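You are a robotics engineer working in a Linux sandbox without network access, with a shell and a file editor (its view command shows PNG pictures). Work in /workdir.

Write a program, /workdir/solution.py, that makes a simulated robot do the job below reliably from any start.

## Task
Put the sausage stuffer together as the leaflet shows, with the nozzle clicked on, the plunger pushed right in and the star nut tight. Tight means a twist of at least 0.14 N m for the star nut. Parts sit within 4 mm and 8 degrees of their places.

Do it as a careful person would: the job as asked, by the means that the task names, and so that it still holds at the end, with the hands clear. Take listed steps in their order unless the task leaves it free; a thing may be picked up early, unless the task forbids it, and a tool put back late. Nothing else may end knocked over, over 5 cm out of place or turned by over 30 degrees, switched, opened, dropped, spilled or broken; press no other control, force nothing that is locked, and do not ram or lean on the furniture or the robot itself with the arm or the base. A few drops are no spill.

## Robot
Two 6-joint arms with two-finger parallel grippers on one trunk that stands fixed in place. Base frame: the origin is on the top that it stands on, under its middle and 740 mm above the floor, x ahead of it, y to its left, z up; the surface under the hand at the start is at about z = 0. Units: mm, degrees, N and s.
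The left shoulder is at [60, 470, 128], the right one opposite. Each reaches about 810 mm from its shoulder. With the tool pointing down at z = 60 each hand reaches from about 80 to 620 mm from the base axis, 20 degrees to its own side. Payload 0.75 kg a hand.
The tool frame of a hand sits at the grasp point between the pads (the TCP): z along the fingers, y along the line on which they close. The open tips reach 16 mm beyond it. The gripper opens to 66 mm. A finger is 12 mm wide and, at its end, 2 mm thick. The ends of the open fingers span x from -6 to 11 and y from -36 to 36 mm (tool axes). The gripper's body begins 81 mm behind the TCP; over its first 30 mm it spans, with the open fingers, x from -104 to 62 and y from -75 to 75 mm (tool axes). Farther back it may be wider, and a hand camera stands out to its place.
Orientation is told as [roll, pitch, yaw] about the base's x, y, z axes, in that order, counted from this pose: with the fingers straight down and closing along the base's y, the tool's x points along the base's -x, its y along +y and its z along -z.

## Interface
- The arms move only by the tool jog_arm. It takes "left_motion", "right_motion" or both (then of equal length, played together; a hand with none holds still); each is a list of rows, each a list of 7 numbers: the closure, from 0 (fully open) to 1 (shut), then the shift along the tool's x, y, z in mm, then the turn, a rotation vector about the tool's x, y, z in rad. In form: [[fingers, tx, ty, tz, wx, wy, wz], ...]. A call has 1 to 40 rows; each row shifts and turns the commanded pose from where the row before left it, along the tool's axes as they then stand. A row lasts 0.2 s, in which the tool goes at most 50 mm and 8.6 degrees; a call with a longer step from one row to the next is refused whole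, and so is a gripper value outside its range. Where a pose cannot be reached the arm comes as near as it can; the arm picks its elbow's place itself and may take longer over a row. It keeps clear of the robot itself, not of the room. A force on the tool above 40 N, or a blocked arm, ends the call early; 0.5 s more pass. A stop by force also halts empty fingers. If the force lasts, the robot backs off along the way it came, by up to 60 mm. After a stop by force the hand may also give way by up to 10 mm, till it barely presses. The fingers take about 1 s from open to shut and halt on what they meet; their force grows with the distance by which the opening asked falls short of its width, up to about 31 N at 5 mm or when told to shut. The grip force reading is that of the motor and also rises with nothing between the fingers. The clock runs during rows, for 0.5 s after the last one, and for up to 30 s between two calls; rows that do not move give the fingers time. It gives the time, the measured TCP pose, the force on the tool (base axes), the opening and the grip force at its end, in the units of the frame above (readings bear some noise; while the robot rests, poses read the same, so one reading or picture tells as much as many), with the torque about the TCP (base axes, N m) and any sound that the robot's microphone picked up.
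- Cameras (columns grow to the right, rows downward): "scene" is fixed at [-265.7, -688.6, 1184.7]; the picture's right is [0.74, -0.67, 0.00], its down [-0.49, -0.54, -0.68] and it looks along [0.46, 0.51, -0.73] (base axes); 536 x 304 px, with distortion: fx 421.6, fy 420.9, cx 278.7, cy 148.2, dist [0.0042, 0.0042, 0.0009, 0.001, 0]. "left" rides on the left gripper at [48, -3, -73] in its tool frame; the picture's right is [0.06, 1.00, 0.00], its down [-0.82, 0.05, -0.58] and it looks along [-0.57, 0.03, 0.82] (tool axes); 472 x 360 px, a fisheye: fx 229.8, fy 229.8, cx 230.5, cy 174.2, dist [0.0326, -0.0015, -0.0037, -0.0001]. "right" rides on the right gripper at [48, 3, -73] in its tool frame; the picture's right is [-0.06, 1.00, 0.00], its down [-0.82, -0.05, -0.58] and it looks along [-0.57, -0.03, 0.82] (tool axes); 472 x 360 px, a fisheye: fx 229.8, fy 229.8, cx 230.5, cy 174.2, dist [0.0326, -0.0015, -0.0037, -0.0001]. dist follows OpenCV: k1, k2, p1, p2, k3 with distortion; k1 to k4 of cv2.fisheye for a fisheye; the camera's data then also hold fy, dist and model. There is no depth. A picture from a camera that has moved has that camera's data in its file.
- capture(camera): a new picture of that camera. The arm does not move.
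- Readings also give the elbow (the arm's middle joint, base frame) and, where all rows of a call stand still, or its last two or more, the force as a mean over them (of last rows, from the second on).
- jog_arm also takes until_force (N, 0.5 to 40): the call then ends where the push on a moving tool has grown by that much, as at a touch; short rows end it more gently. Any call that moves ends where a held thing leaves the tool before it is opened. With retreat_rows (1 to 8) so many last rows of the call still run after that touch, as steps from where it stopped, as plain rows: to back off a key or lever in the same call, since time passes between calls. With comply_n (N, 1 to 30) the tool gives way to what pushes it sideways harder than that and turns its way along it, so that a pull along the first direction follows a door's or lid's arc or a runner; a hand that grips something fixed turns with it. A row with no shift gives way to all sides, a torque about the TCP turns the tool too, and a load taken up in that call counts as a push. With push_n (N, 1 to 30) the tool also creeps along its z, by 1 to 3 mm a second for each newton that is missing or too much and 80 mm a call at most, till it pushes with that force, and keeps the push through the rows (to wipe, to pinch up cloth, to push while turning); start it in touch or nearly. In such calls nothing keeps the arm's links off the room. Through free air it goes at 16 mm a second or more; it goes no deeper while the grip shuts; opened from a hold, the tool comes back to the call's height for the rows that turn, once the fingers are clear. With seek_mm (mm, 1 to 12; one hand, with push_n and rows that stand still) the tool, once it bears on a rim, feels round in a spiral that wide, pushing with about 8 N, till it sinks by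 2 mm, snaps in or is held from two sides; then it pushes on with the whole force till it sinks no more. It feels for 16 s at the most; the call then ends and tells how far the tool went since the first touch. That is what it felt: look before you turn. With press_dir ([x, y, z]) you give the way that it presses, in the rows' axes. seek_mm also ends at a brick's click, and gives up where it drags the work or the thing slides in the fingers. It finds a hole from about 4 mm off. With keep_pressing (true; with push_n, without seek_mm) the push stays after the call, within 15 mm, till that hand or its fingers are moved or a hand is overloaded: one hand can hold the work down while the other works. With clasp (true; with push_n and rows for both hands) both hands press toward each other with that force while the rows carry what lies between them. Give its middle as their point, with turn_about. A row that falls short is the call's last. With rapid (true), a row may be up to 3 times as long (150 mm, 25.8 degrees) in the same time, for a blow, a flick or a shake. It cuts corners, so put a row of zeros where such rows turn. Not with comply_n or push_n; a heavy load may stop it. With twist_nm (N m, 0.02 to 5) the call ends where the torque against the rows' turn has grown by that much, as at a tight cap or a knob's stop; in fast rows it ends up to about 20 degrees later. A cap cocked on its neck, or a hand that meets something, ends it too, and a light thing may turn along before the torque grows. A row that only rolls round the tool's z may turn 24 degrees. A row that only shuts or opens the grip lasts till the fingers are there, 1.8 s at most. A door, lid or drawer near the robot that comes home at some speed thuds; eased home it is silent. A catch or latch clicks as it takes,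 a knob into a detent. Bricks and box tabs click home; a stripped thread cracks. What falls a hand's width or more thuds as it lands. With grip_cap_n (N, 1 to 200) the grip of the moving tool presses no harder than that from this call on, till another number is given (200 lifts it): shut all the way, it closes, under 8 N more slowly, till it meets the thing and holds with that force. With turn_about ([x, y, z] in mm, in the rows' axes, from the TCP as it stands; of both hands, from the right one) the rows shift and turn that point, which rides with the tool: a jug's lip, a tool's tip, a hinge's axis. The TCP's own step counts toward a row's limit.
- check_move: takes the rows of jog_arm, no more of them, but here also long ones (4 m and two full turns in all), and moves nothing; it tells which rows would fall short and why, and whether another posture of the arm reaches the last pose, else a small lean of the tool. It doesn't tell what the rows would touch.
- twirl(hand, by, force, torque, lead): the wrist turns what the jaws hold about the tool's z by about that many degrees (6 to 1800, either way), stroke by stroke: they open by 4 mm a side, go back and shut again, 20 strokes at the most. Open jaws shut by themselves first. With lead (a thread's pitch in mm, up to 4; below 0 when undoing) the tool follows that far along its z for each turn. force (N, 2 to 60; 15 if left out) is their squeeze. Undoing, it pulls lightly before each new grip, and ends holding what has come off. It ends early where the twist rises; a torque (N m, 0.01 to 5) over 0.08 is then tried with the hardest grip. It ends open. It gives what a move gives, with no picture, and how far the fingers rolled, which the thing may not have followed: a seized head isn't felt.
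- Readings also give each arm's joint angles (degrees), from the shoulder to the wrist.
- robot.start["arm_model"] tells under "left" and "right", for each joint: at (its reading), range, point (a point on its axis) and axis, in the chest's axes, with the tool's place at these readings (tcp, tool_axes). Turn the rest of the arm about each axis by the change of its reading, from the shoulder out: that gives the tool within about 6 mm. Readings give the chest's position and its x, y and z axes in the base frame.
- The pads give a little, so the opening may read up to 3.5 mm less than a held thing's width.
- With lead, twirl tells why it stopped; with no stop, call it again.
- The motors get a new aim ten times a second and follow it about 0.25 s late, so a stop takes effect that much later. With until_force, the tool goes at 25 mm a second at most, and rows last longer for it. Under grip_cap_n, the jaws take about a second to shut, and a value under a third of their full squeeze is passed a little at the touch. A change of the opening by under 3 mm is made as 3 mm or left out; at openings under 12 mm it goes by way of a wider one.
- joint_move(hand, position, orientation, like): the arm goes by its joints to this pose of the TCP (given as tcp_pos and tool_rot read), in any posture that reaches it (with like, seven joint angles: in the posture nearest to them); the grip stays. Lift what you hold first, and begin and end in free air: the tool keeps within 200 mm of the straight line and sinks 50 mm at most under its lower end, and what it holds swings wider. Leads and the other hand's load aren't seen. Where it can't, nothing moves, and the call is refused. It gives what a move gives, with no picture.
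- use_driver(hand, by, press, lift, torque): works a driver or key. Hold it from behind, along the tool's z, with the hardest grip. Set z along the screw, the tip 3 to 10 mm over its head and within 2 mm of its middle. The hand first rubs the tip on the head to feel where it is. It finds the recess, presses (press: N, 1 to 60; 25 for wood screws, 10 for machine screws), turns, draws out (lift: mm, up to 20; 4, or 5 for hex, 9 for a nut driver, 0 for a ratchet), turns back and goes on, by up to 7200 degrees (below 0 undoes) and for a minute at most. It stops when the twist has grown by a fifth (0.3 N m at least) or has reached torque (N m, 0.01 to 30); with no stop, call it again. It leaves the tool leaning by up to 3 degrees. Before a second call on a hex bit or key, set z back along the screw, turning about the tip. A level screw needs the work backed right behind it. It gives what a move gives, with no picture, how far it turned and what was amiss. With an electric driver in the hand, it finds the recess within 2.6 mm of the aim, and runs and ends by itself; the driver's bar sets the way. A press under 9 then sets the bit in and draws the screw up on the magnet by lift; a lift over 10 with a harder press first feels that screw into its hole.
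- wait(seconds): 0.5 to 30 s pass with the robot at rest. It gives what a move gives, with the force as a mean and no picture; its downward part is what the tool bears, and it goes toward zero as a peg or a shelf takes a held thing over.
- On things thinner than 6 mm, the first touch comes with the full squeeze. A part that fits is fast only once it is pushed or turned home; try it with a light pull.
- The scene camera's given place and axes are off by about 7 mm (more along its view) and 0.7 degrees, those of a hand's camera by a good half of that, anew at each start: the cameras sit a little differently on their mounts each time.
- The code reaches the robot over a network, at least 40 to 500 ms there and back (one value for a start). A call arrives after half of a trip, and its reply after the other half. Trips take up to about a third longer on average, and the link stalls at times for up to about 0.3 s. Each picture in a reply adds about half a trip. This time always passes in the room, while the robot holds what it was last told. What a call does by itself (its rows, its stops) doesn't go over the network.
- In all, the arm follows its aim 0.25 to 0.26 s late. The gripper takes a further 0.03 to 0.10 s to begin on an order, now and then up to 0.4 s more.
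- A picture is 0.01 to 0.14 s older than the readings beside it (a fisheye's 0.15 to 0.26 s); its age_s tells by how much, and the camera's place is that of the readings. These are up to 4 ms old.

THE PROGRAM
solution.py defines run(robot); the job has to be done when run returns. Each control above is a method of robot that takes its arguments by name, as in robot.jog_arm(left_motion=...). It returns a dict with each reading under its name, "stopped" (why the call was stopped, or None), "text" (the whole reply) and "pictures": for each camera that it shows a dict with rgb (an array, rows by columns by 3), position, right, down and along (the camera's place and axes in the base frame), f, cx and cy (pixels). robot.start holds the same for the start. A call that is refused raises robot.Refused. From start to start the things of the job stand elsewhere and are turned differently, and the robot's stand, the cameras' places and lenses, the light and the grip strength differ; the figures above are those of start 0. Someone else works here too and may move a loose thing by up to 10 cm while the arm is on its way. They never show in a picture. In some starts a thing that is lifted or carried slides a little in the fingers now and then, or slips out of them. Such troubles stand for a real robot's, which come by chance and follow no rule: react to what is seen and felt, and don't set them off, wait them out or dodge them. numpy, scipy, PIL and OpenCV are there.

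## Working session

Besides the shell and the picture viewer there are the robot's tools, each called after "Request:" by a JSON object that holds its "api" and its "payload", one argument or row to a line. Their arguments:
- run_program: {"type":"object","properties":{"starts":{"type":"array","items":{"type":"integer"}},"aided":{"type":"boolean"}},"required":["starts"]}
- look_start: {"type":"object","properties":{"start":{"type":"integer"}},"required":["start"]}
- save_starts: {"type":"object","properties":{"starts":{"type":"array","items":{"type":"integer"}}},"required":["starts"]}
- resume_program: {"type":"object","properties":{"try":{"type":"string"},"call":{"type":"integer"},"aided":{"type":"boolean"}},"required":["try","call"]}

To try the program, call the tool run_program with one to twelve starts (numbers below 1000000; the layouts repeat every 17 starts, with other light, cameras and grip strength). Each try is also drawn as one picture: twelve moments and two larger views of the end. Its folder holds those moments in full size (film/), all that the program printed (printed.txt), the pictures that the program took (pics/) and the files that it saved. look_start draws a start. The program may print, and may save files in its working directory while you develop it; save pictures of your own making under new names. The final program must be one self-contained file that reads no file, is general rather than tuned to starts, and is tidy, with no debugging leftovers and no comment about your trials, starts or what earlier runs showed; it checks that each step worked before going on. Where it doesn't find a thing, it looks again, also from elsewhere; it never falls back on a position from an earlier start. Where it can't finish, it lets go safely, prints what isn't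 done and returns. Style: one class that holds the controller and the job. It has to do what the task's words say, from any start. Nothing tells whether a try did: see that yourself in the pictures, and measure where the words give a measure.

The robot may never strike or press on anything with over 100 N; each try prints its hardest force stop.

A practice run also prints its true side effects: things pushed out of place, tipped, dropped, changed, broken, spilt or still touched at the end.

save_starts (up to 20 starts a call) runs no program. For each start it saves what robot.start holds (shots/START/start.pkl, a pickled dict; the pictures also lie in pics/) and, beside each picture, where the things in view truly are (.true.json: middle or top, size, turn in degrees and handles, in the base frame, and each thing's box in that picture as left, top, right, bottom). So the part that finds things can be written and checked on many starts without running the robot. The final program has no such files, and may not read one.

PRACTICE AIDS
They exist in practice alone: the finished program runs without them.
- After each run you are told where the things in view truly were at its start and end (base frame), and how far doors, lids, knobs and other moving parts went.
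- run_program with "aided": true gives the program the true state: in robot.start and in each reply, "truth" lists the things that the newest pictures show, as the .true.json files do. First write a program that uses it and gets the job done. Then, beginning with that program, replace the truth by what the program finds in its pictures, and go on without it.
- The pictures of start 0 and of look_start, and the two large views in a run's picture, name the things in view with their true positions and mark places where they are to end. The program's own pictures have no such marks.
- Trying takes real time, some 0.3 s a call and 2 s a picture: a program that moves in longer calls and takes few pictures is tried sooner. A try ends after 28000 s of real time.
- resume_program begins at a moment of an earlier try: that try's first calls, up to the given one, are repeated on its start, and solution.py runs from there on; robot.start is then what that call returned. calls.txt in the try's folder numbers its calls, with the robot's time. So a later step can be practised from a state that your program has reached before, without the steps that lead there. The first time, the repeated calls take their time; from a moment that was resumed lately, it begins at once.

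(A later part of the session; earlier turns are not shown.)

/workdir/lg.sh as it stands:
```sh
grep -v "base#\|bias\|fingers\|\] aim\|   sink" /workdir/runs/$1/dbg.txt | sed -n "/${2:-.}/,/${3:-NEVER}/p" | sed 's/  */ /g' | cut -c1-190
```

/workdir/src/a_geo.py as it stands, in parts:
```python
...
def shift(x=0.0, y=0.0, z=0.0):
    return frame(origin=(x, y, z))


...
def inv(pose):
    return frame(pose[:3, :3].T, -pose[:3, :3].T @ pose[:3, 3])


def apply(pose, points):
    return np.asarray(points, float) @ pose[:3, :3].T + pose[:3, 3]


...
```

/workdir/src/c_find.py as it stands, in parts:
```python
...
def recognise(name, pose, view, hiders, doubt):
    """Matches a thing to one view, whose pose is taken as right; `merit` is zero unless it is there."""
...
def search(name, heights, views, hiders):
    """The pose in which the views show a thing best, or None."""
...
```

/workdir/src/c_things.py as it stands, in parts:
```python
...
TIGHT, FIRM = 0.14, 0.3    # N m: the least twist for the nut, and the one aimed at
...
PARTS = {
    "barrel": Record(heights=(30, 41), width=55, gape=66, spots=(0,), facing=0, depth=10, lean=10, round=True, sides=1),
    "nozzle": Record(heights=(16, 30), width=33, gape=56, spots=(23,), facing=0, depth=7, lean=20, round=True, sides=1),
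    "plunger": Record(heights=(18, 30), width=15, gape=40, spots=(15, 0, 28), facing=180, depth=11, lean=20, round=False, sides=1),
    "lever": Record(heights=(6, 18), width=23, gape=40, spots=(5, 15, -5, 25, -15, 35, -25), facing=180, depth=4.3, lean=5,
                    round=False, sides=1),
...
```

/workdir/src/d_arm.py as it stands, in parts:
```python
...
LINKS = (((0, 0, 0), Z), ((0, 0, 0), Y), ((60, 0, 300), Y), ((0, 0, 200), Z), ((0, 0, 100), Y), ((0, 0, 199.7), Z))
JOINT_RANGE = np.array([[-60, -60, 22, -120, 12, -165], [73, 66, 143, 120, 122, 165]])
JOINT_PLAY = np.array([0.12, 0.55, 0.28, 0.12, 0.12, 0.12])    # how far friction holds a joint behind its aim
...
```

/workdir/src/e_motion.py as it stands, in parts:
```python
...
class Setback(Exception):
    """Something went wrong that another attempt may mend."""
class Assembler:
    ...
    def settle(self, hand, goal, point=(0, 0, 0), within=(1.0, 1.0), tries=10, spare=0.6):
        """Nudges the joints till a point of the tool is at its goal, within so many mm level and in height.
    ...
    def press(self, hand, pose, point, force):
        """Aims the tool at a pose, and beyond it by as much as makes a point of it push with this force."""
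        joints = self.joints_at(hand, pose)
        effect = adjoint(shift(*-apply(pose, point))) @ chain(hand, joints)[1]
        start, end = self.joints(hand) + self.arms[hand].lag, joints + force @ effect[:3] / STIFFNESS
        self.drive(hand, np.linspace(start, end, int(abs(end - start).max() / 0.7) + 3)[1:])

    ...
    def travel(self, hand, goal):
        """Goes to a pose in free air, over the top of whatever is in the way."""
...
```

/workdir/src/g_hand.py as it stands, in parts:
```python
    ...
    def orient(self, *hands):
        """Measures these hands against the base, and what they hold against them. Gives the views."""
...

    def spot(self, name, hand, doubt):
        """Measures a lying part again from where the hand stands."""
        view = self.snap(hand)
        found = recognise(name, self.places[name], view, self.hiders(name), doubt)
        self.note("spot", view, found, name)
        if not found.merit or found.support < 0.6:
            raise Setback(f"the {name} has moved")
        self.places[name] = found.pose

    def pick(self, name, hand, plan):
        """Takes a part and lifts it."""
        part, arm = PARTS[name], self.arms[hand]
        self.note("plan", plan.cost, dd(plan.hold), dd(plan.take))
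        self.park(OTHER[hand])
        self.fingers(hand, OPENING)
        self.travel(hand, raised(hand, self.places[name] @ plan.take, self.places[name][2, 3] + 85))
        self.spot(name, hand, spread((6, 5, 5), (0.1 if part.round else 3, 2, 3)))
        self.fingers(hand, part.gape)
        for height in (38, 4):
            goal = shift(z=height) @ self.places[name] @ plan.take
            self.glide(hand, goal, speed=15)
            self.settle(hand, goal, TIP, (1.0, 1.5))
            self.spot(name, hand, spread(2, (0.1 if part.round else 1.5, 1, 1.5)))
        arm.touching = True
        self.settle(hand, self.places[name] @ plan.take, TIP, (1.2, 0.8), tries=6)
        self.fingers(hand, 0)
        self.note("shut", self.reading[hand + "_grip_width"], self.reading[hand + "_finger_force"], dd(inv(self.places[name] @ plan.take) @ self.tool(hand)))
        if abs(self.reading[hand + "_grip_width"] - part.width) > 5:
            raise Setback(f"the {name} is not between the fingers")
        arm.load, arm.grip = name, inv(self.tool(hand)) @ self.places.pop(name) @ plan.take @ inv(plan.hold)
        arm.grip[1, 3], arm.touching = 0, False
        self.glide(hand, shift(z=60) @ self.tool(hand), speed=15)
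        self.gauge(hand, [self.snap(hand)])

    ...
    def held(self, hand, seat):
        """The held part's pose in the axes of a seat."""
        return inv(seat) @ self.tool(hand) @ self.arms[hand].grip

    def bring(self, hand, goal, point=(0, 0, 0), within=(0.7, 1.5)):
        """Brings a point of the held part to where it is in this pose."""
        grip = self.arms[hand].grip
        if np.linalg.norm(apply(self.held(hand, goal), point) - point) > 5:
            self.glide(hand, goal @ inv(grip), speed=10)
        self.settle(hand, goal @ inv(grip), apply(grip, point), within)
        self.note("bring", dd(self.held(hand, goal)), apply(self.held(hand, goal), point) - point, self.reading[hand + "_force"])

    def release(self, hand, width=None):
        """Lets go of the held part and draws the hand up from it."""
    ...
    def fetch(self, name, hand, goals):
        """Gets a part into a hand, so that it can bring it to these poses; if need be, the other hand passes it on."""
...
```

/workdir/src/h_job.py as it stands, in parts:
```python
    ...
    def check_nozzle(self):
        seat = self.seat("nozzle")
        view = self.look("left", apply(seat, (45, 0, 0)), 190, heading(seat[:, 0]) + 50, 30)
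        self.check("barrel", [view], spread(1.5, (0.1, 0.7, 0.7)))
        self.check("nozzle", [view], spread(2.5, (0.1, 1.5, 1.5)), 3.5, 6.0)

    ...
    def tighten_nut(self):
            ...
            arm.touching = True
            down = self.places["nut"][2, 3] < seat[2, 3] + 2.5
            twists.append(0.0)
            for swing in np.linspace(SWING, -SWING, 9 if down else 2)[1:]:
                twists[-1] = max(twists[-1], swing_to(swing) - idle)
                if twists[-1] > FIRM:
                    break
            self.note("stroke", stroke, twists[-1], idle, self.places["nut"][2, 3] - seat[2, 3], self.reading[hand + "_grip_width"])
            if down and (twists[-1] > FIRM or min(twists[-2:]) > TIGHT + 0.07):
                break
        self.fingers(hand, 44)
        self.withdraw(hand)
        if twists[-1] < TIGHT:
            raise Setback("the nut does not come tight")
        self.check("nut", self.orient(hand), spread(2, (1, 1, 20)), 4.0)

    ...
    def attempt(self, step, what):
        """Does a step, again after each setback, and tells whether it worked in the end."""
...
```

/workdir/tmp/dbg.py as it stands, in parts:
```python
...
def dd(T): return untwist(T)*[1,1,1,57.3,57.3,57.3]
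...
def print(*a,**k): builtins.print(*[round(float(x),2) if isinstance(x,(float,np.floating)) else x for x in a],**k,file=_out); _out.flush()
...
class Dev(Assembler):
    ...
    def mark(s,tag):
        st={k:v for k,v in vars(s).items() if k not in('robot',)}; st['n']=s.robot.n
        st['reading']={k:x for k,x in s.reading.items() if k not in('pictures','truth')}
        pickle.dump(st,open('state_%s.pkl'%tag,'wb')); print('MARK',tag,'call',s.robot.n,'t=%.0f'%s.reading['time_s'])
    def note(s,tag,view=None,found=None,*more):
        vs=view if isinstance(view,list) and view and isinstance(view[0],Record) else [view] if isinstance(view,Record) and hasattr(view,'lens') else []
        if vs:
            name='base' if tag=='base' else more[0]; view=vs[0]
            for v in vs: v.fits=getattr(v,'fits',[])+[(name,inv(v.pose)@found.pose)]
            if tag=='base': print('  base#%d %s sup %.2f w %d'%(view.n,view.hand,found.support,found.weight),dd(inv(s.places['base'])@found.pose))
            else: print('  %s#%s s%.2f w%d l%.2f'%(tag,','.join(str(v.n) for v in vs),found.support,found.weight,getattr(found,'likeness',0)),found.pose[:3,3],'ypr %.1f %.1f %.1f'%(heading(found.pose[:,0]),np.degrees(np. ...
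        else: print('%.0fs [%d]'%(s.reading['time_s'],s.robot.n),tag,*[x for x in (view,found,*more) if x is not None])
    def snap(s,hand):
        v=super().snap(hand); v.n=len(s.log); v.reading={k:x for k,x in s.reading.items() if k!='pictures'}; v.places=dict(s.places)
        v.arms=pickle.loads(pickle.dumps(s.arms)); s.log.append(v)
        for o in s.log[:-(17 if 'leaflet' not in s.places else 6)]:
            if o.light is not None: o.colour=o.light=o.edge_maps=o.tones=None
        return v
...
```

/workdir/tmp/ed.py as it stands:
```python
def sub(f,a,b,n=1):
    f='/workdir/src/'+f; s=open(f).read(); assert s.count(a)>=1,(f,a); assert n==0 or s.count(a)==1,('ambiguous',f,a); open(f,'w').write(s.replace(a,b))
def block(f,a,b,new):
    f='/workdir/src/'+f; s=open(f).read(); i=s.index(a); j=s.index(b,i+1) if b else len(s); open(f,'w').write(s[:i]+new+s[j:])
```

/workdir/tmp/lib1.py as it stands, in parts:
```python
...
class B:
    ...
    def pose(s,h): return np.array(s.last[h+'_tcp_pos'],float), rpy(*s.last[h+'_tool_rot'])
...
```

```bash
cd /workdir; sh lg.sh 027_start15 "MARK clear_nut" "MARK plungerheld"; sh lg.sh 027_start4 "MARK clear_nut" "MARK fit_nozzle"
```

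```text
MARK clear_nut call 232 t=468
 located#47 s0.94 w44 l0.99 [136.6 235.9 29.8] ypr -60.6 0.0 0.0 nozzle
478s [236] plan 1.76 [ 26.2 0. 9.7 0. 175. 0. ] [ 26.2 0.8 9.6 -0.3 174.9 -7.6]
 spot#48 s0.95 w63 l1.00 [137.1 237. 29.8] ypr -60.6 -0.3 0.0 nozzle
 spot#49 s0.94 w79 l1.00 [137.4 237.3 29.9] ypr -60.6 -0.6 -0.1 nozzle
 spot#50 s0.92 w92 l0.98 [137.5 237.6 30.2] ypr -60.6 -1.2 -0.1 nozzle
502s [251] shut 32.7 33.0 [ 0.7 -0.4 1.3 0.2 -0.2 0. ]
 gauge#51 s0.88 w62 l0.00 [138.3 239.6 88.6] ypr -62.4 -1.1 -4.9 nozzle 32.7 [-0. 1.6 -0.1 -0. 0.2 -1.4]
 gauge#52 s0.85 w59 l0.00 [319.8 165.3 91.4] ypr -91.2 -0.5 -0.3 nozzle 32.5 [-0.3 0.1 0.3 -0. -0. 0. ]
518s [261] bring [ 0.7 0.2 1. -0.4 0.6 -0.3] [ 0.7 -0. 0.6] [-2.0, 2.0, -0.8]
 gauge#53 s0.91 w64 l0.00 [320. 146.4 68.8] ypr -90.9 -0.5 -0.2 nozzle 32.5 [ 0.3 -0.2 -0.1 -0.1 -0. -0. ]
530s [271] bring [ 0.5 -0.3 -0.3 -0.6 0.6 -0.3] [ 0.5 -0.5 -0.8] [-2.6, 3.1, 0.1]
531s [272] push 2 [-15. -2.6 -0.5 -0.4 0.3 -0.3] [0.5, -0.5, -0.3]
532s [273] push 4 [-13.5 -4.7 -0.8 -0.4 0.3 -0.2] [-3.8, 8.4, 2.1]
534s [274] push 7 [-13.6 -4.6 -1.1 -0.6 0.7 0.6] [-5.7, 14.0, 3.2]
535s [275] push 10 [-13.5 -4.6 -1.2 -0.7 0.6 0.7] [-5.5, 15.8, 0.5]
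Setback while clicking the nozzle on: the nozzle does not click on
 gauge#54 s0.86 w61 l0.00 [314. 171. 128.5] ypr -89.4 -0.9 -1.6 nozzle 32.5 [-0.2 0. 0.1 -0. -0.5 0.3]
 gauge#55 s0.86 w61 l0.00 [319.5 166.7 92.8] ypr -90.5 -0.2 0.3 nozzle 32.5 [-0.1 -0.3 -0.3 0. 0.1 0. ]
562s [293] bring [ 0.7 0.6 0.2 -0.2 0.4 -0.1] [ 0.7 0.4 -0.1] [0.1, 0.6, 0.1]
 gauge#56 s0.91 w64 l0.00 [320.2 146.4 68.2] ypr -91.0 -0.4 -0.1 nozzle 32.5 [ 0.2 -0. -0.1 0. -0.1 0. ]
570s [300] bring [-0.7 0.1 0.8 -0.3 0.7 -0.1] [-0.7 0. 0.3] [-2.0, 2.7, 0.6]
572s [301] push 2 [-15.6 -1.1 0.4 -0. 0. -0.1] [-0.5, 0.6, -0.2]
573s [302] push 4 [-13.6 -2. 1.4 -0.2 0. -0.2] [-5.1, 10.7, -0.9]
575s [303] push 7 [-9.7 -1.1 1.5 -0. -0.2 0.2] [-2.1, 7.9, -2.3]
576s [304] push 10 [-5.8 -0.8 1.1 0.2 -0.5 0.4] [-2.8, 11.0, -1.9]
578s [305] push 14 [-3.7 -0.8 1.3 -0.1 -0.2 0.4] [-4.0, 17.1, -1.9]
 [306] TEXT None ['heard: snap']
579s [306] push 18 [-0.3 -1. 0.8 -0.1 -0.4 0.5] [-2.7, 19.0, -2.3]
MARK fit_nozzle call 310 t=588
 part#57 s0.79 w94 l0.00 [319.8 16.2 67.9] ypr -90.3 -0.4 -0.4 barrel [ 0.8 1. -0.1 -0.6 0.4 0.3]
 part#57 s0.93 w61 l0.00 [321.1 122.1 70.1] ypr -92.1 -1.0 0.2 nozzle [-0.5 1.2 2.1 -0. 1. -1.5]
MARK check_nozzle call 313 t=593
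 located#58 s0.83 w116 l0.62 [ 116.8 -191.8 35.9] ypr -67.1 0.0 0.1 plunger
606s [317] plan 2.63 [ 12.6 0. 6.7 -178.5 0. 23.5] [ 12.6 0.6 6.6 173.6 -1. -22.8]
 spot#59 s0.87 w123 l0.69 [ 116.8 -193. 33.2] ypr -67.3 0.9 -0.0 plunger
 spot#60 s0.87 w148 l0.71 [ 117. -192.7 32.5] ypr -67.4 0.6 0.0 plunger
 spot#61 s0.85 w152 l0.30 [ 117.1 -193.6 31.9] ypr -67.4 0.3 -0.0 plunger
Setback while putting the plunger in: the plunger has moved
 located#62 s0.82 w113 l0.61 [ 117.2 -190.3 34.2] ypr -67.5 0.1 0.9 plunger
644s [341] plan 2.68 [ 12.6 0. 6.7 -178.5 0. 23.5] [ 12.6 0.6 6.6 173.6 -1. -22.8]
 spot#63 s0.86 w123 l0.54 [ 117.3 -192.8 33.3] ypr -67.3 1.0 0.6 plunger
 spot#64 s0.87 w148 l0.71 [ 116.6 -191.9 32.1] ypr -67.5 0.6 -0.9 plunger
 spot#65 s0.84 w149 l0.30 [ 117.2 -193.1 32. ] ypr -67.5 0.3 -0.8 plunger
Setback while putting the plunger in: the plunger has moved
 located#66 s0.82 w114 l0.61 [ 117.1 -191.3 34. ] ypr -67.3 0.4 -1.6 plunger
679s [362] plan 2.02 [ 25. 0. 6.2 -179.3 0. 15.7] [ 25. 0. 6.2 -179.3 0. 15.7]
 spot#67 s0.87 w134 l0.72 [ 117.2 -192.7 33.5] ypr -67.3 1.1 -0.7 plunger
 spot#68 s0.88 w157 l0.72 [ 116.9 -192.7 32.9] ypr -67.4 0.7 -0.5 plunger
 spot#69 s0.86 w161 l0.31 [ 117.2 -193.3 32.1] ypr -67.4 0.3 -0.6 plunger
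708s [381] shut 15.0 33.2 [0.6 0.5 0.1 0.1 0.2 0.5]
 gauge#70 s0.79 w104 l0.00 [ 114.9 -195.3 91.6] ypr -67.8 0.4 -1.0 plunger 15.0 [ 0.5 -0.7 0.2 0.2 -0.1 -0.9]
MARK plungerheld call 384 t=712
MARK clear_nut call 230 t=447
 located#47 s0.92 w45 l1.00 [195.8 371.9 29.8] ypr -87.8 1.8 0.0 nozzle
457s [234] plan 5.47 [ 27. 0. 9. 0. 180. 0.] [ 27. 3.8 8.2 -0. 175.7 -39. ]
 spot#48 s0.92 w76 l0.99 [194.2 371.6 29.9] ypr -87.4 0.4 0.2 nozzle
 spot#49 s0.90 w85 l0.97 [194.6 371.8 30.4] ypr -87.5 0.1 0.2 nozzle
 spot#50 s0.87 w95 l0.89 [194.6 371.9 30.3] ypr -88.0 -0.6 0.2 nozzle
485s [249] shut 39.6 33.4 [-1.2 0.4 -1.1 0.1 0.1 0. ]
 located#51 s0.92 w45 l0.99 [191.3 371.9 29.7] ypr -88.6 1.1 0.1 nozzle
500s [258] plan 5.6 [ 27. 0. 9. 0. 180. 0.] [ 27. 3.8 8.2 -0. 175.7 -39. ]
 spot#52 s0.93 w77 l0.99 [190.7 371.7 30. ] ypr -88.7 -1.2 0.2 nozzle
 spot#53 s0.91 w86 l0.97 [190.9 372.1 30.2] ypr -88.8 -1.2 0.3 nozzle
 spot#54 s0.89 w97 l0.90 [191.1 371.9 30.2] ypr -89.0 -1.3 0.2 nozzle
523s [273] shut 32.9 33.3 [-0.8 -0.7 1.2 0.2 -0.1 0. ]
 gauge#55 s0.85 w69 l0.00 [193.3 370.1 89.9] ypr -94.5 -2.3 -24.7 nozzle 32.4 [ 2.8 2.2 1.1 -0.1 3.2 -4.5]
 gauge#56 s0.87 w69 l0.00 [321.2 273.3 92.6] ypr -89.6 -0.5 0.2 nozzle 32.4 [-0.6 0.1 -0.2 -0.1 -0.2 -0.1]
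539s [284] bring [ 0.3 -0.7 -0.5 -0.4 -0. -0.1] [ 0.3 -0.8 -0.5] [-1.6, 2.0, -0.9]
 gauge#57 s0.90 w72 l0.00 [320.7 252.3 67.2] ypr -89.6 0.4 -0.3 nozzle 32.4 [ 0. 0.4 0. -0. -0.3 0.1]
543s [288] bring [-0.2 0.2 -0.8 -0.4 0.2 -0.3] [-0.2 -0. -0.9] [-2.2, 2.8, -1.3]
544s [289] push 2 [-16. -2.1 -0.1 -0.4 0.2 0.1] [-1.9, 1.1, -1.1]
546s [290] push 4 [-12.9 -2.4 1.4 -0.2 0.1 0.4] [-2.3, 4.7, -0.9]
547s [291] push 7 [-10. -2.2 1.8 -0.1 -0.1 0.6] [-2.2, 6.7, -1.9]
549s [292] push 10 [-6.2 -1.5 1.6 -0. -0.3 0.6] [-0.9, 8.2, -1.6]
550s [293] push 14 [-3.3 -1.2 1.2 -0.1 -0.2 0.2] [-4.0, 16.9, -0.7]
 [294] TEXT None ['heard: snap']
552s [294] push 18 [-0. -1.5 1.2 -0.3 -0.1 0.6] [-0.5, 18.1, -2.4]
MARK fit_nozzle call 298 t=560
```

```bash
cd /workdir; for s in 4 5 7 9 13; do echo $s; grep -a "push \|part#.* nozzle\|part#.* barrel" runs/027_start$s/dbg.txt | sed 's/  */ /g' | cut -c1-150| tail -n 9; done; sh lg.sh 027_start7 "MARK start_nut" | head -40
```

```text
4
 part#29 s0.76 w178 l0.00 [323.2 123.4 68.3] ypr -89.5 -0.1 -0.5 barrel [-0.5 1. 0.5 -0.5 0.1 0.2]
544s [289] push 2 [-16. -2.1 -0.1 -0.4 0.2 0.1] [-1.9, 1.1, -1.1]
546s [290] push 4 [-12.9 -2.4 1.4 -0.2 0.1 0.4] [-2.3, 4.7, -0.9]
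547s [291] push 7 [-10. -2.2 1.8 -0.1 -0.1 0.6] [-2.2, 6.7, -1.9]
549s [292] push 10 [-6.2 -1.5 1.6 -0. -0.3 0.6] [-0.9, 8.2, -1.6]
550s [293] push 14 [-3.3 -1.2 1.2 -0.1 -0.2 0.2] [-4.0, 16.9, -0.7]
552s [294] push 18 [-0. -1.5 1.2 -0.3 -0.1 0.6] [-0.5, 18.1, -2.4]
 part#58 s0.79 w79 l0.00 [321.5 121. 67.2] ypr -89.7 -0.0 -0.5 barrel [ 1.6 -0.3 -0.7 -0.5 0.1 -0. ]
 part#58 s0.92 w65 l0.00 [319.3 227.7 69.4] ypr -88.7 -0.5 -0.3 nozzle [-0.5 -1.9 1.6 -0.4 0.5 1. ]
5
 part#29 s0.80 w185 l0.00 [375.7 172. 68.3] ypr -90.0 0.1 -0.6 barrel [ 0.9 0.5 0.7 -0.5 -0. 0. ]
434s [264] push 2 [-14.7 -0.7 0.6 0.1 -0.2 -0.3] [-0.5, 0.6, -1.3]
435s [265] push 4 [-10.2 -1.4 1.2 0.1 -0.3 -0.3] [-5.3, 3.8, -2.4]
437s [266] push 7 [-7.1 -1.1 0.8 0.1 -0.5 0.2] [-2.4, 5.4, 0.0]
438s [267] push 10 [-4.6 -1.1 0.7 0. -0.6 0.4] [-3.9, 9.9, -0.6]
439s [268] push 14 [-3.5 -1.2 1. -0. -0.4 0.1] [-2.7, 14.9, 0.3]
440s [269] push 18 [ 0.9 -1.4 1.1 -0.2 -0.5 0.4] [-3.2, 16.5, -3.0]
 part#54 s0.83 w84 l0.00 [374.8 171.5 67.7] ypr -90.2 0.2 -0.6 barrel [ 1.1 -0.3 0.3 -0.4 0. -0.2]
 part#54 s0.95 w63 l0.00 [374.9 277.1 67.9] ypr -89.7 -1.2 -0.2 nozzle [ 0.1 -0.2 0.8 -0. 1.4 0.3]
7
 part#29 s0.85 w162 l0.00 [420.4 221.7 67.8] ypr -89.6 -0.0 -0.5 barrel [-0.4 0.1 0.3 -0.4 0.1 0.2]
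258s [165] push 2 [-15. -1.3 -0.1 0.1 0. -0.2] [-1.4, 1.6, -0.5]
260s [166] push 4 [-9.8 -2.3 1.1 -0. -0.2 0. ] [-3.0, 3.0, -0.5]
261s [167] push 7 [-6.3 -1.2 0.4 0. -0.1 0.2] [-4.8, 6.5, -1.9]
262s [168] push 10 [-4.1 -1.1 0.3 -0.2 -0.1 0.4] [-7.0, 10.4, -0.2]
264s [169] push 14 [-2.9 -1.3 0.3 -0.3 -0.1 0.5] [-4.6, 16.9, 0.7]
265s [170] push 18 [ 1.1 -1.4 0.5 -0.2 -0.2 0.4] [-4.2, 18.4, -0.9]
 part#38 s0.82 w86 l0.00 [419.8 220.3 67.5] ypr -89.8 -0.0 -0.5 barrel [ 1.2 -0.2 -0.1 -0.4 0.1 0. ]
 part#38 s0.96 w65 l0.00 [419.4 325.7 67. ] ypr -89.6 0.0 -0.3 nozzle [ 0.4 -0.2 -0.4 -0.2 0. 0.2]
9
 part#29 s0.77 w184 l0.00 [426.9 122.3 68.1] ypr -89.9 0.0 -1.1 barrel [ 0.9 0.8 0.4 -1. 0. 0.1]
414s [263] push 2 [-14.4 -3.1 -0.2 -0.2 -0.1 -0.6] [-2.1, 1.4, -0.5]
416s [264] push 4 [-10.4 -2.2 1.3 0.2 -0.1 -0.2] [-1.7, 3.4, -1.1]
417s [265] push 7 [-7.7 -0.8 0.9 0.1 -0.3 -0.1] [-3.2, 7.9, -2.5]
418s [266] push 10 [-4.7 -1. 1. 0.1 -0.4 0.2] [-3.2, 9.8, -2.4]
420s [267] push 14 [-3.6 -1. 0.8 0.1 -0.4 0.1] [-4.9, 15.9, -1.1]
421s [268] push 18 [ 0.7 -1.3 0.6 0.1 -0.7 0.1] [-1.1, 14.5, -2.5]
 part#54 s0.80 w67 l0.00 [426. 121.9 67.3] ypr -90.0 0.0 -1.1 barrel [ 1.4 0.2 -0.3 -1. 0. -0.1]
 part#54 s0.94 w62 l0.00 [425.7 227.4 67.6] ypr -89.5 -0.9 0.0 nozzle [0.5 0.2 0.1 0.1 1. 0.4]
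13
 part#29 s0.78 w150 l0.00 [367.7 72.3 68.5] ypr -89.9 -0.0 -0.2 barrel [ 0.6 -0.5 0.9 -0.1 0.1 -0.3]
423s [250] push 2 [-12.8 -0.2 1.7 -0.2 -0.5 -0.2] [0.5, 0.7, 1.0]
424s [251] push 4 [-10.2 -1.9 1.3 -0.2 -0.3 0.3] [-3.9, 4.9, -1.5]
425s [252] push 7 [-7.1 -1.3 0.5 -0.2 -0.2 0.4] [-3.2, 6.6, -1.4]
426s [253] push 10 [-4.5 -0.9 0.6 -0.3 -0.2 0.2] [-5.0, 12.1, -1.9]
428s [254] push 14 [-3.1 -1.3 0.5 -0.3 -0.2 0.4] [-5.2, 17.2, -0.6]
429s [255] push 18 [ 1.1 -1.5 0.5 -0.1 -0.4 0.4] [-0.1, 16.1, -3.1]
 part#54 s0.79 w79 l0.00 [367.7 71.8 67.9] ypr -89.7 -0.0 -0.2 barrel [ 1.1 -0.6 0.3 -0.1 0.1 -0.2]
 part#54 s0.93 w61 l0.00 [366.9 177. 68. ] ypr -89.5 0.1 -0.2 nozzle [ 0.5 -0.6 0.4 -0.1 -0.1 0. ]
MARK start_nut call 537 t=737
 spot#101 s0.77 w72 l0.96 [489.9 16.7 99.3] ypr -85.5 0.7 -0.6 nut
 spot#102 s0.63 w80 l0.99 [490.8 16.6 98.6] ypr -82.0 0.2 -0.6 nut
769s [551] stroke 0 0.05 0.04 6.92 30.4
781s [555] stroke 1 0.02 0.04 6.92 30.4
793s [559] stroke 2 0.04 0.04 6.92 30.8
 spot#103 s0.64 w81 l1.00 [491. 16.8 97.9] ypr -85.2 -0.3 -0.3 nut
808s [567] stroke 3 0.01 0.04 6.23 30.8
824s [576] stroke 4 0.06 0.04 6.23 30.2
838s [582] stroke 5 0.08 0.04 6.23 30.8
 spot#104 s0.60 w77 l0.99 [490.7 16.7 97. ] ypr -86.2 -0.2 -0.2 nut
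852s [588] stroke 6 0.03 0.04 5.31 30.8
864s [592] stroke 7 0.08 0.04 5.31 30.2
876s [596] stroke 8 0.04 0.04 5.31 30.8
 spot#105 s0.59 w75 l1.00 [490.5 16.8 96.2] ypr -87.2 -0.2 -0.4 nut
Setback while tightening the nut: the nut has moved
 spot#106 s0.72 w70 l0.96 [489.9 16.9 96.6] ypr -90.3 -0.2 -0.5 nut
 spot#107 s0.60 w77 l1.00 [490.2 16.6 96.3] ypr -87.5 -0.6 0.2 nut
915s [617] stroke 0 0.03 0.07 4.61 30.8
929s [623] stroke 1 0.02 0.07 4.61 30.2
940s [627] stroke 2 0.03 0.07 4.61 30.8
 spot#108 s0.59 w76 l1.00 [490.4 17.1 95.5] ypr -97.3 -0.9 0.3 nut
Setback while tightening the nut: the nut has moved
 spot#109 s0.74 w70 l0.96 [490.1 17.3 95.5] ypr -95.9 -0.9 0.1 nut
 spot#110 s0.60 w77 l1.00 [490.4 17. 95.9] ypr -95.0 -0.7 0.2 nut
Setback while tightening the nut: the nut has moved
 spot#111 s0.74 w69 l0.96 [490.2 17.2 95.8] ypr -94.8 -0.8 0.1 nut
 spot#112 s0.61 w78 l1.00 [490.2 17. 95.9] ypr -88.9 -0.8 0.3 nut
1006s [664] stroke 0 0.0 0.07 4.18 30.8
1020s [670] stroke 1 0.03 0.07 4.18 30.4
1033s [675] stroke 2 0.01 0.07 4.18 30.4
 spot#113 s0.62 w77 l0.99 [490.2 17. 95.1] ypr -91.8 -0.6 -0.1 nut
1047s [681] stroke 3 0.0 0.07 3.44 31.0
1059s [685] stroke 4 0.0 0.07 3.44 30.4
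1073s [691] stroke 5 0.07 0.07 3.44 30.4
 spot#114 s0.63 w81 l0.99 [490.1 17.3 94. ] ypr -102.9 -0.7 -0.1 nut
1092s [704] stroke 6 0.04 0.07 2.31 30.8
1110s [715] stroke 7 0.02 0.07 2.31 30.8
1128s [726] stroke 8 0.01 0.07 2.31 30.2
 spot#115 s0.63 w76 l0.99 [490.3 17.1 93.1] ypr -104.2 -0.0 -0.0 nut
```

```bash
cd /workdir; sh lg.sh 027_start13 "MARK leverheld" "MARK fit_lever" | cut -c1-140; grep -a "stroke" runs/027_start*/dbg.txt | awk '{print $1,$4,$5,$6,$7}' | sed 's/runs.027_//;s/dbg.txt//' | awk '$5<2.6' | awk '{printf "%s%s:%s(%s) ", ($1!~p||p=="")?"\n"$1" ":"", $2,$3,$5; split($1,a,"/"); p=a[1]"/"}'
```

```text
MARK leverheld call 390 t=606
 gauge#76 s0.87 w147 l0.00 [345.8 -66.9 144.8] ypr 144.5 -0.3 0.1 lever 23.5 [ 1.2 1.5 -0. 0.1 -0. 0.1]
619s [396] bring [ 0.3 0.3 0.2 -0.1 0.3 0.1] [0.3 0.1 0.8] [0.6, 0.5, 0.0]
 gauge#77,78 s0.86 w221 l0.00 [348.7 -67.6 116.1] ypr 144.8 -0.2 0.9 lever 23.5 [ 0.1 -0.1 0.3 0.6 -0.1 -0.1]
632s [405] bring [-0.5 0.1 -0.3 0.6 -0.2 -0.4] [-0.5 0.9 -0.6] [0.8, 1.1, -4.8]
 gauge#79,80 s0.87 w223 l0.00 [350.1 -67.4 111.8] ypr 144.9 2.1 0.3 lever 23.5 [-0.1 0.6 -0.7 -0.2 0.1 -0. ]
634s [409] over [ 0.7 -0.2 10.5]
638s [412] bring [ 0.4 0.1 0. -0.1 0. -0. ] [0.4 0.2 0. ] [4.2, 7.6, -1.0]
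 gauge#81,82 s0.87 w219 l0.00 [348.5 -66.8 105.8] ypr 144.6 2.1 -0.0 lever 23.5 [ 0.3 -0.7 0.3 0.1 -0. 0. ]
641s [416] over [-1.1 -0. 4.7]
642s [417] bring [-0.2 0.1 -0.4 0. -0.2 0.2] [-0.2 -0.2 -0.8] [3.0, 5.5, -1.9]
 gauge#83,84 s0.88 w222 l0.00 [349.2 -67.6 105. ] ypr 145.0 2.3 0.2 lever 23.5 [-0.1 0.2 0. 0.1 -0. -0. ]
645s [421] over [ 0. -0.1 3.5]
 gauge#85,86 s0.85 w216 l0.00 [349.1 -67.3 94.8] ypr 145.0 2.5 1.3 lever 23.5 [ 0.2 0.3 0.7 -0.2 -0.2 -0. ]
655s [432] on [-0.1 0. -7.1]
 gauge#87,88 s0.86 w221 l0.00 [349.1 -67.8 80.4] ypr 145.0 1.2 2.7 lever 23.5 [ 0.2 0.1 0.8 -0.1 1.2 -0. ]
664s [443] down [-0.4 0.5 2.5 2.6 -1.1 0.1] [0.5, 0.5, 0.8]
 part#89,90 s0.89 w258 l0.00 [349.5 -67.3 81.5] ypr 144.9 -3.7 5.7 lever [-0.4 -0.2 3.5 5.6 3.8 -0.2]
Setback while putting the lever on: the lever does not sit in its place
 located#91 s0.94 w161 l0.84 [349.7 -67.6 79.8] ypr 144.9 -4.1 2.8 lever
692s [461] plan 0.27 [ 2.1 0. 12.4 -179.8 0. 7.9] [ 2.1 0. 12.4 -179.8 0. 7.9]
 spot#92 s0.94 w130 l0.91 [348.7 -67. 80.9] ypr 144.9 -3.7 3.5 lever
 spot#93 s0.96 w151 l0.94 [348.5 -67.1 80.7] ypr 144.9 -3.7 3.7 lever
 spot#94 s0.94 w159 l0.94 [348.8 -67. 80.4] ypr 144.9 -3.8 4.9 lever
715s [477] shut 23.5 33.0 [-0.3 0. -0.2 -0.2 -0.1 0.1]
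 gauge#95 s0.90 w129 l0.00 [349.1 -67.2 130.8] ypr 144.7 -3.7 6.2 lever 23.5 [-0.1 -0.3 0.1 0.3 -0.3 0.1]
MARK leverheld call 480 t=718
 gauge#96 s0.92 w132 l0.00 [348. -68.6 143.1] ypr 144.9 -0.2 0.3 lever 23.5 [ 0.2 -0.1 -0.3 0.2 0.1 -0. ]
724s [485] bring [ 0.2 -0.1 0.9 -0.3 -0.1 0. ] [ 0.2 -0.2 0.7] [1.0, 0.7, -0.4]
 gauge#97,98 s0.90 w202 l0.00 [349.2 -67.2 116.8] ypr 144.7 -0.0 1.4 lever 23.5 [-0.4 0.1 0.3 1.3 -0. 0. ]
737s [493] bring [-0.3 -0.6 0.5 0.5 -0.2 -0.3] [-0.3 0. 0.1] [2.2, 4.0, -2.5]
 gauge#99,100 s0.89 w199 l0.00 [349. -66.5 111.9] ypr 144.6 2.2 0.6 lever 23.5 [ 0.5 -0.2 -0.6 0.2 0.2 -0. ]
740s [497] over [-0.6 0.3 10.5]
750s [508] bring [ 0.6 0.4 0.7 0.1 -0.1 0.2] [ 0.6 -0. 0.4] [-0.9, -0.5, -5.0]
 gauge#101,102 s0.90 w202 l0.00 [348.9 -67.1 106.7] ypr 145.0 2.1 -0.2 lever 23.5 [-0.3 0.1 -0.1 -0.2 0. -0.1]
752s [512] over [-0.3 0.4 5.5]
 gauge#103,104 s0.88 w199 l0.00 [349.1 -68.5 96.2] ypr 144.9 2.0 1.5 lever 23.5 [-0.3 -0.1 0.5 0.2 -0.3 0. ]
762s [523] on [-0.2 -1.2 -4.7]
 gauge#105,106 s0.86 w190 l0.00 [349.1 -69.2 85.6] ypr 145.1 0.5 1.9 lever 23.5 [ 0. 0. 0.4 -0.5 1.3 -0. ]
771s [533] down [-1.1 1.6 7.7 1.8 -0.4 0.2] [2.2, 1.8, 0.5]
 part#107,108 s0.90 w202 l0.00 [350.1 -67.8 78.5] ypr 144.6 0.5 1.2 lever [-1.2 -0.1 0.6 1.1 -0.4 -0.3]
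 part#107,108 s0.87 w71 l0.00 [367.9 11. 68. ] ypr -89.4 0.0 -0.1 plunger [ 1.7 -0.6 1. 0.1 0. 0.1]
MARK fit_lever call 541 t=782

start13/:1126s 15:0.1(2.28) 16:0.1(2.28) 17:0.11(2.28) 18:0.08(1.3) 19:0.08(1.3) 20:0.09(1.3) 21:0.08(0.39) 22:0.09(0.39) 23:0.08(0.39) 24:0.09(-0.08) 25:0.32(-0.08) 
start15/:1536s 21:0.03(2.37) 22:0.04(2.37) 23:0.03(2.37) 24:0.04(1.09) 25:0.22(1.09) 26:0.5(1.09) 
start5/:1178s 18:0.06(1.88) 19:0.07(1.88) 20:0.06(1.88) 21:0.07(1.45) 22:0.03(1.45) 23:0.08(1.45) 24:0.07(0.81) 25:0.27(0.81) 26:0.48(0.81) 
start7/:1092s 6:0.04(2.31) 7:0.02(2.31) 8:0.01(2.31) 9:0.04(1.46) 10:0.03(1.46) 11:0.04(1.46) 12:0.06(1.36) 13:0.02(1.36) 14:0.58(1.36) 
start9/:1254s 3:0.03(2.42) 4:0.03(2.42) 5:0.01(2.42) 6:0.01(1.6) 7:0.0(1.6) 8:0.02(1.6) 0:0.01(0.98) 1:0.23(0.98) 2:0.44(0.98) 
```

```bash
cd /workdir; python3 - <<'E'
exec(open('/workdir/tmp/ed.py').read())
sub('d_arm.py','[73, 66, 143,','[90, 66, 143,')
block('g_hand.py','    def spot(','    def pick(','''    def spot(self, name, hand, doubt):
        """Measures a lying part again from where the hand stands, and makes sure that it shows no better elsewhere."""
        view, hiders = self.snap(hand), self.hiders(name)
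        found = recognise(name, self.places[name], view, hiders, doubt)
        self.note("spot", view, found, name)
        rival = PARTS[name].sides == 1 and found.support < 0.8 and search(name, [found.pose[2, 3]], [view], hiders)
        outdone = rival and rival.support > found.support + 0.08 and np.linalg.norm((rival.pose - found.pose)[:3, 3]) > 10
        if outdone or found.weight < 12 or found.support + 0.4 * found.likeness < 0.82:
            raise Setback(f"the {name} has moved")
        self.places[name] = found.pose

''')
sub('h_job.py','''            if down and (twists[-1] > FIRM or min(twists[-2:]) > TIGHT + 0.07):''','''            if down and min(twists[-2:]) > TIGHT + 0.06:''')
E
cat > tmp/x10.py <<'E'
def tr(a,*names):
    r=a.robot._r.capture(camera='left'); a.robot.n+=1
    t=r['truth']; t=t['things'] if isinstance(t,dict) else t
    print('   TRUTH',[(x['name'],x['centre'],x.get('tilt')) for x in t if any(n in x['name'] and 'rest' not in x['name'] for n in names)])
def script(self):
        hand, seat = "left", self.seat("nozzle")
        arm, mouth = self.arms[hand], (42.5, 0, 0)
        self.attempt(lambda: self.fetch("nozzle", hand, [seat, seat @ shift(-30, 0, 30)]),'fetch')
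        seat = self.seat("nozzle")
        self.travel(hand, seat @ shift(-45, 0, 25) @ inv(arm.grip))
        self.orient(hand)
        self.bring(hand, seat @ shift(-26, 0, 0), mouth, (1, 1))
        self.orient(hand)
        self.bring(hand, seat @ shift(-19, 0, 0), mouth, (0.9, 0.9))
        self.mark('before')
        for depth in (16, 13, 10, 7):
            self.settle(hand, seat @ shift(-depth) @ inv(arm.grip), apply(arm.grip, mouth), (0.8, 0.8), tries=3, spare=np.inf)
            arm.touching = True
            self.note("enter", depth, dd(self.held(hand, seat)), self.reading[hand + "_force"])
        self.orient(hand); self.note("seen", dd(self.held(hand, seat))); tr(self,'nozzle','barrel')
        arm.touching, arm.way_out, self.clicked = True, -35 * seat[:3, 0], False
        for force in (7, 11, 15, 18, 22, 25, 28):
            depth = self.held(hand, seat)[0, 3]
            self.press(hand, seat @ shift(min(depth + 2, 0)) @ inv(arm.grip), apply(arm.grip, mouth), force * seat[:3, 0] - force / 10 * Z)
            self.note("push", force, dd(self.held(hand, seat)), self.reading[hand + "_force"])
            b,g=arm.bias,arm.grip
            self.orient(hand); self.note("seen", dd(self.held(hand, seat))); tr(self,'nozzle','barrel'); arm.bias,arm.grip=b,g
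            if self.clicked and force>=25: break
        self.release(hand); tr(self,'nozzle','barrel')
        self.check_nozzle(); tr(self,'nozzle','barrel')
        self.attempt(self.fit_plunger,'plunger')
E
python3 tmp/emb.py runs/027_start4/state_clear_nut.pkl; sh mk.sh tmp/state.py tmp/dbg.py tmp/x10.py
```

```text
call 230
```

Request:
{"api": "resume_program", "payload": {
  "try": "027_start4",
  "call": 230,
  "aided": true
}}

```text
start 4: the program ran to its end; ended at 909 s after 365 calls; force stops 0; side effects: none; picture: runs/028_start4/film.png
truly, at the start (base frame, mm): stuffer barrel middle [100.0, 159.0, 42.0], turned 22.0 degrees; plunger middle [123.0, -172.0, 33.0], turned -117.0 degrees; stuffer lever middle [394.0, -205.0, 6.0], turned -175.0 degrees; sausage nozzle middle [195.0, 370.0, 30.0], turned -108.0 degrees; star nut middle [376.0, 300.0, 11.0], turned 18.0 degrees; nozzle rest middle [195.0, 364.0, 13.0], turned -88.0 degrees; leaflet middle [608.0, 157.0, 133.0], turned -90.0 degrees; barrel rest middle [96.0, 159.0, 15.0], turned -68.0 degrees; lever rest middle [380.0, -290.0, 8.0], turned 180.0 degrees
truly, at the end (base frame, mm): stuffer barrel middle [321.0, 119.0, 68.0], turned -179.0 degrees; plunger middle [123.0, -172.0, 33.0], turned -117.0 degrees; stuffer lever middle [394.0, -205.0, 6.0], turned -175.0 degrees; sausage nozzle middle [320.0, 225.0, 68.0], turned 179.0 degrees; star nut middle [284.0, -387.0, 11.0], turned -83.0 degrees; plunger rest middle [126.0, -165.0, 14.0], turned -117.0 degrees; nozzle rest middle [198.0, 363.0, 13.0], turned -97.0 degrees; lever rest middle [380.0, -290.0, 8.0], turned 180.0 degrees; barrel rest middle [96.0, 159.0, 15.0], turned -68.0 degrees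; meat basin middle [580.0, 580.0, 36.0], turned -90.0 degrees
```

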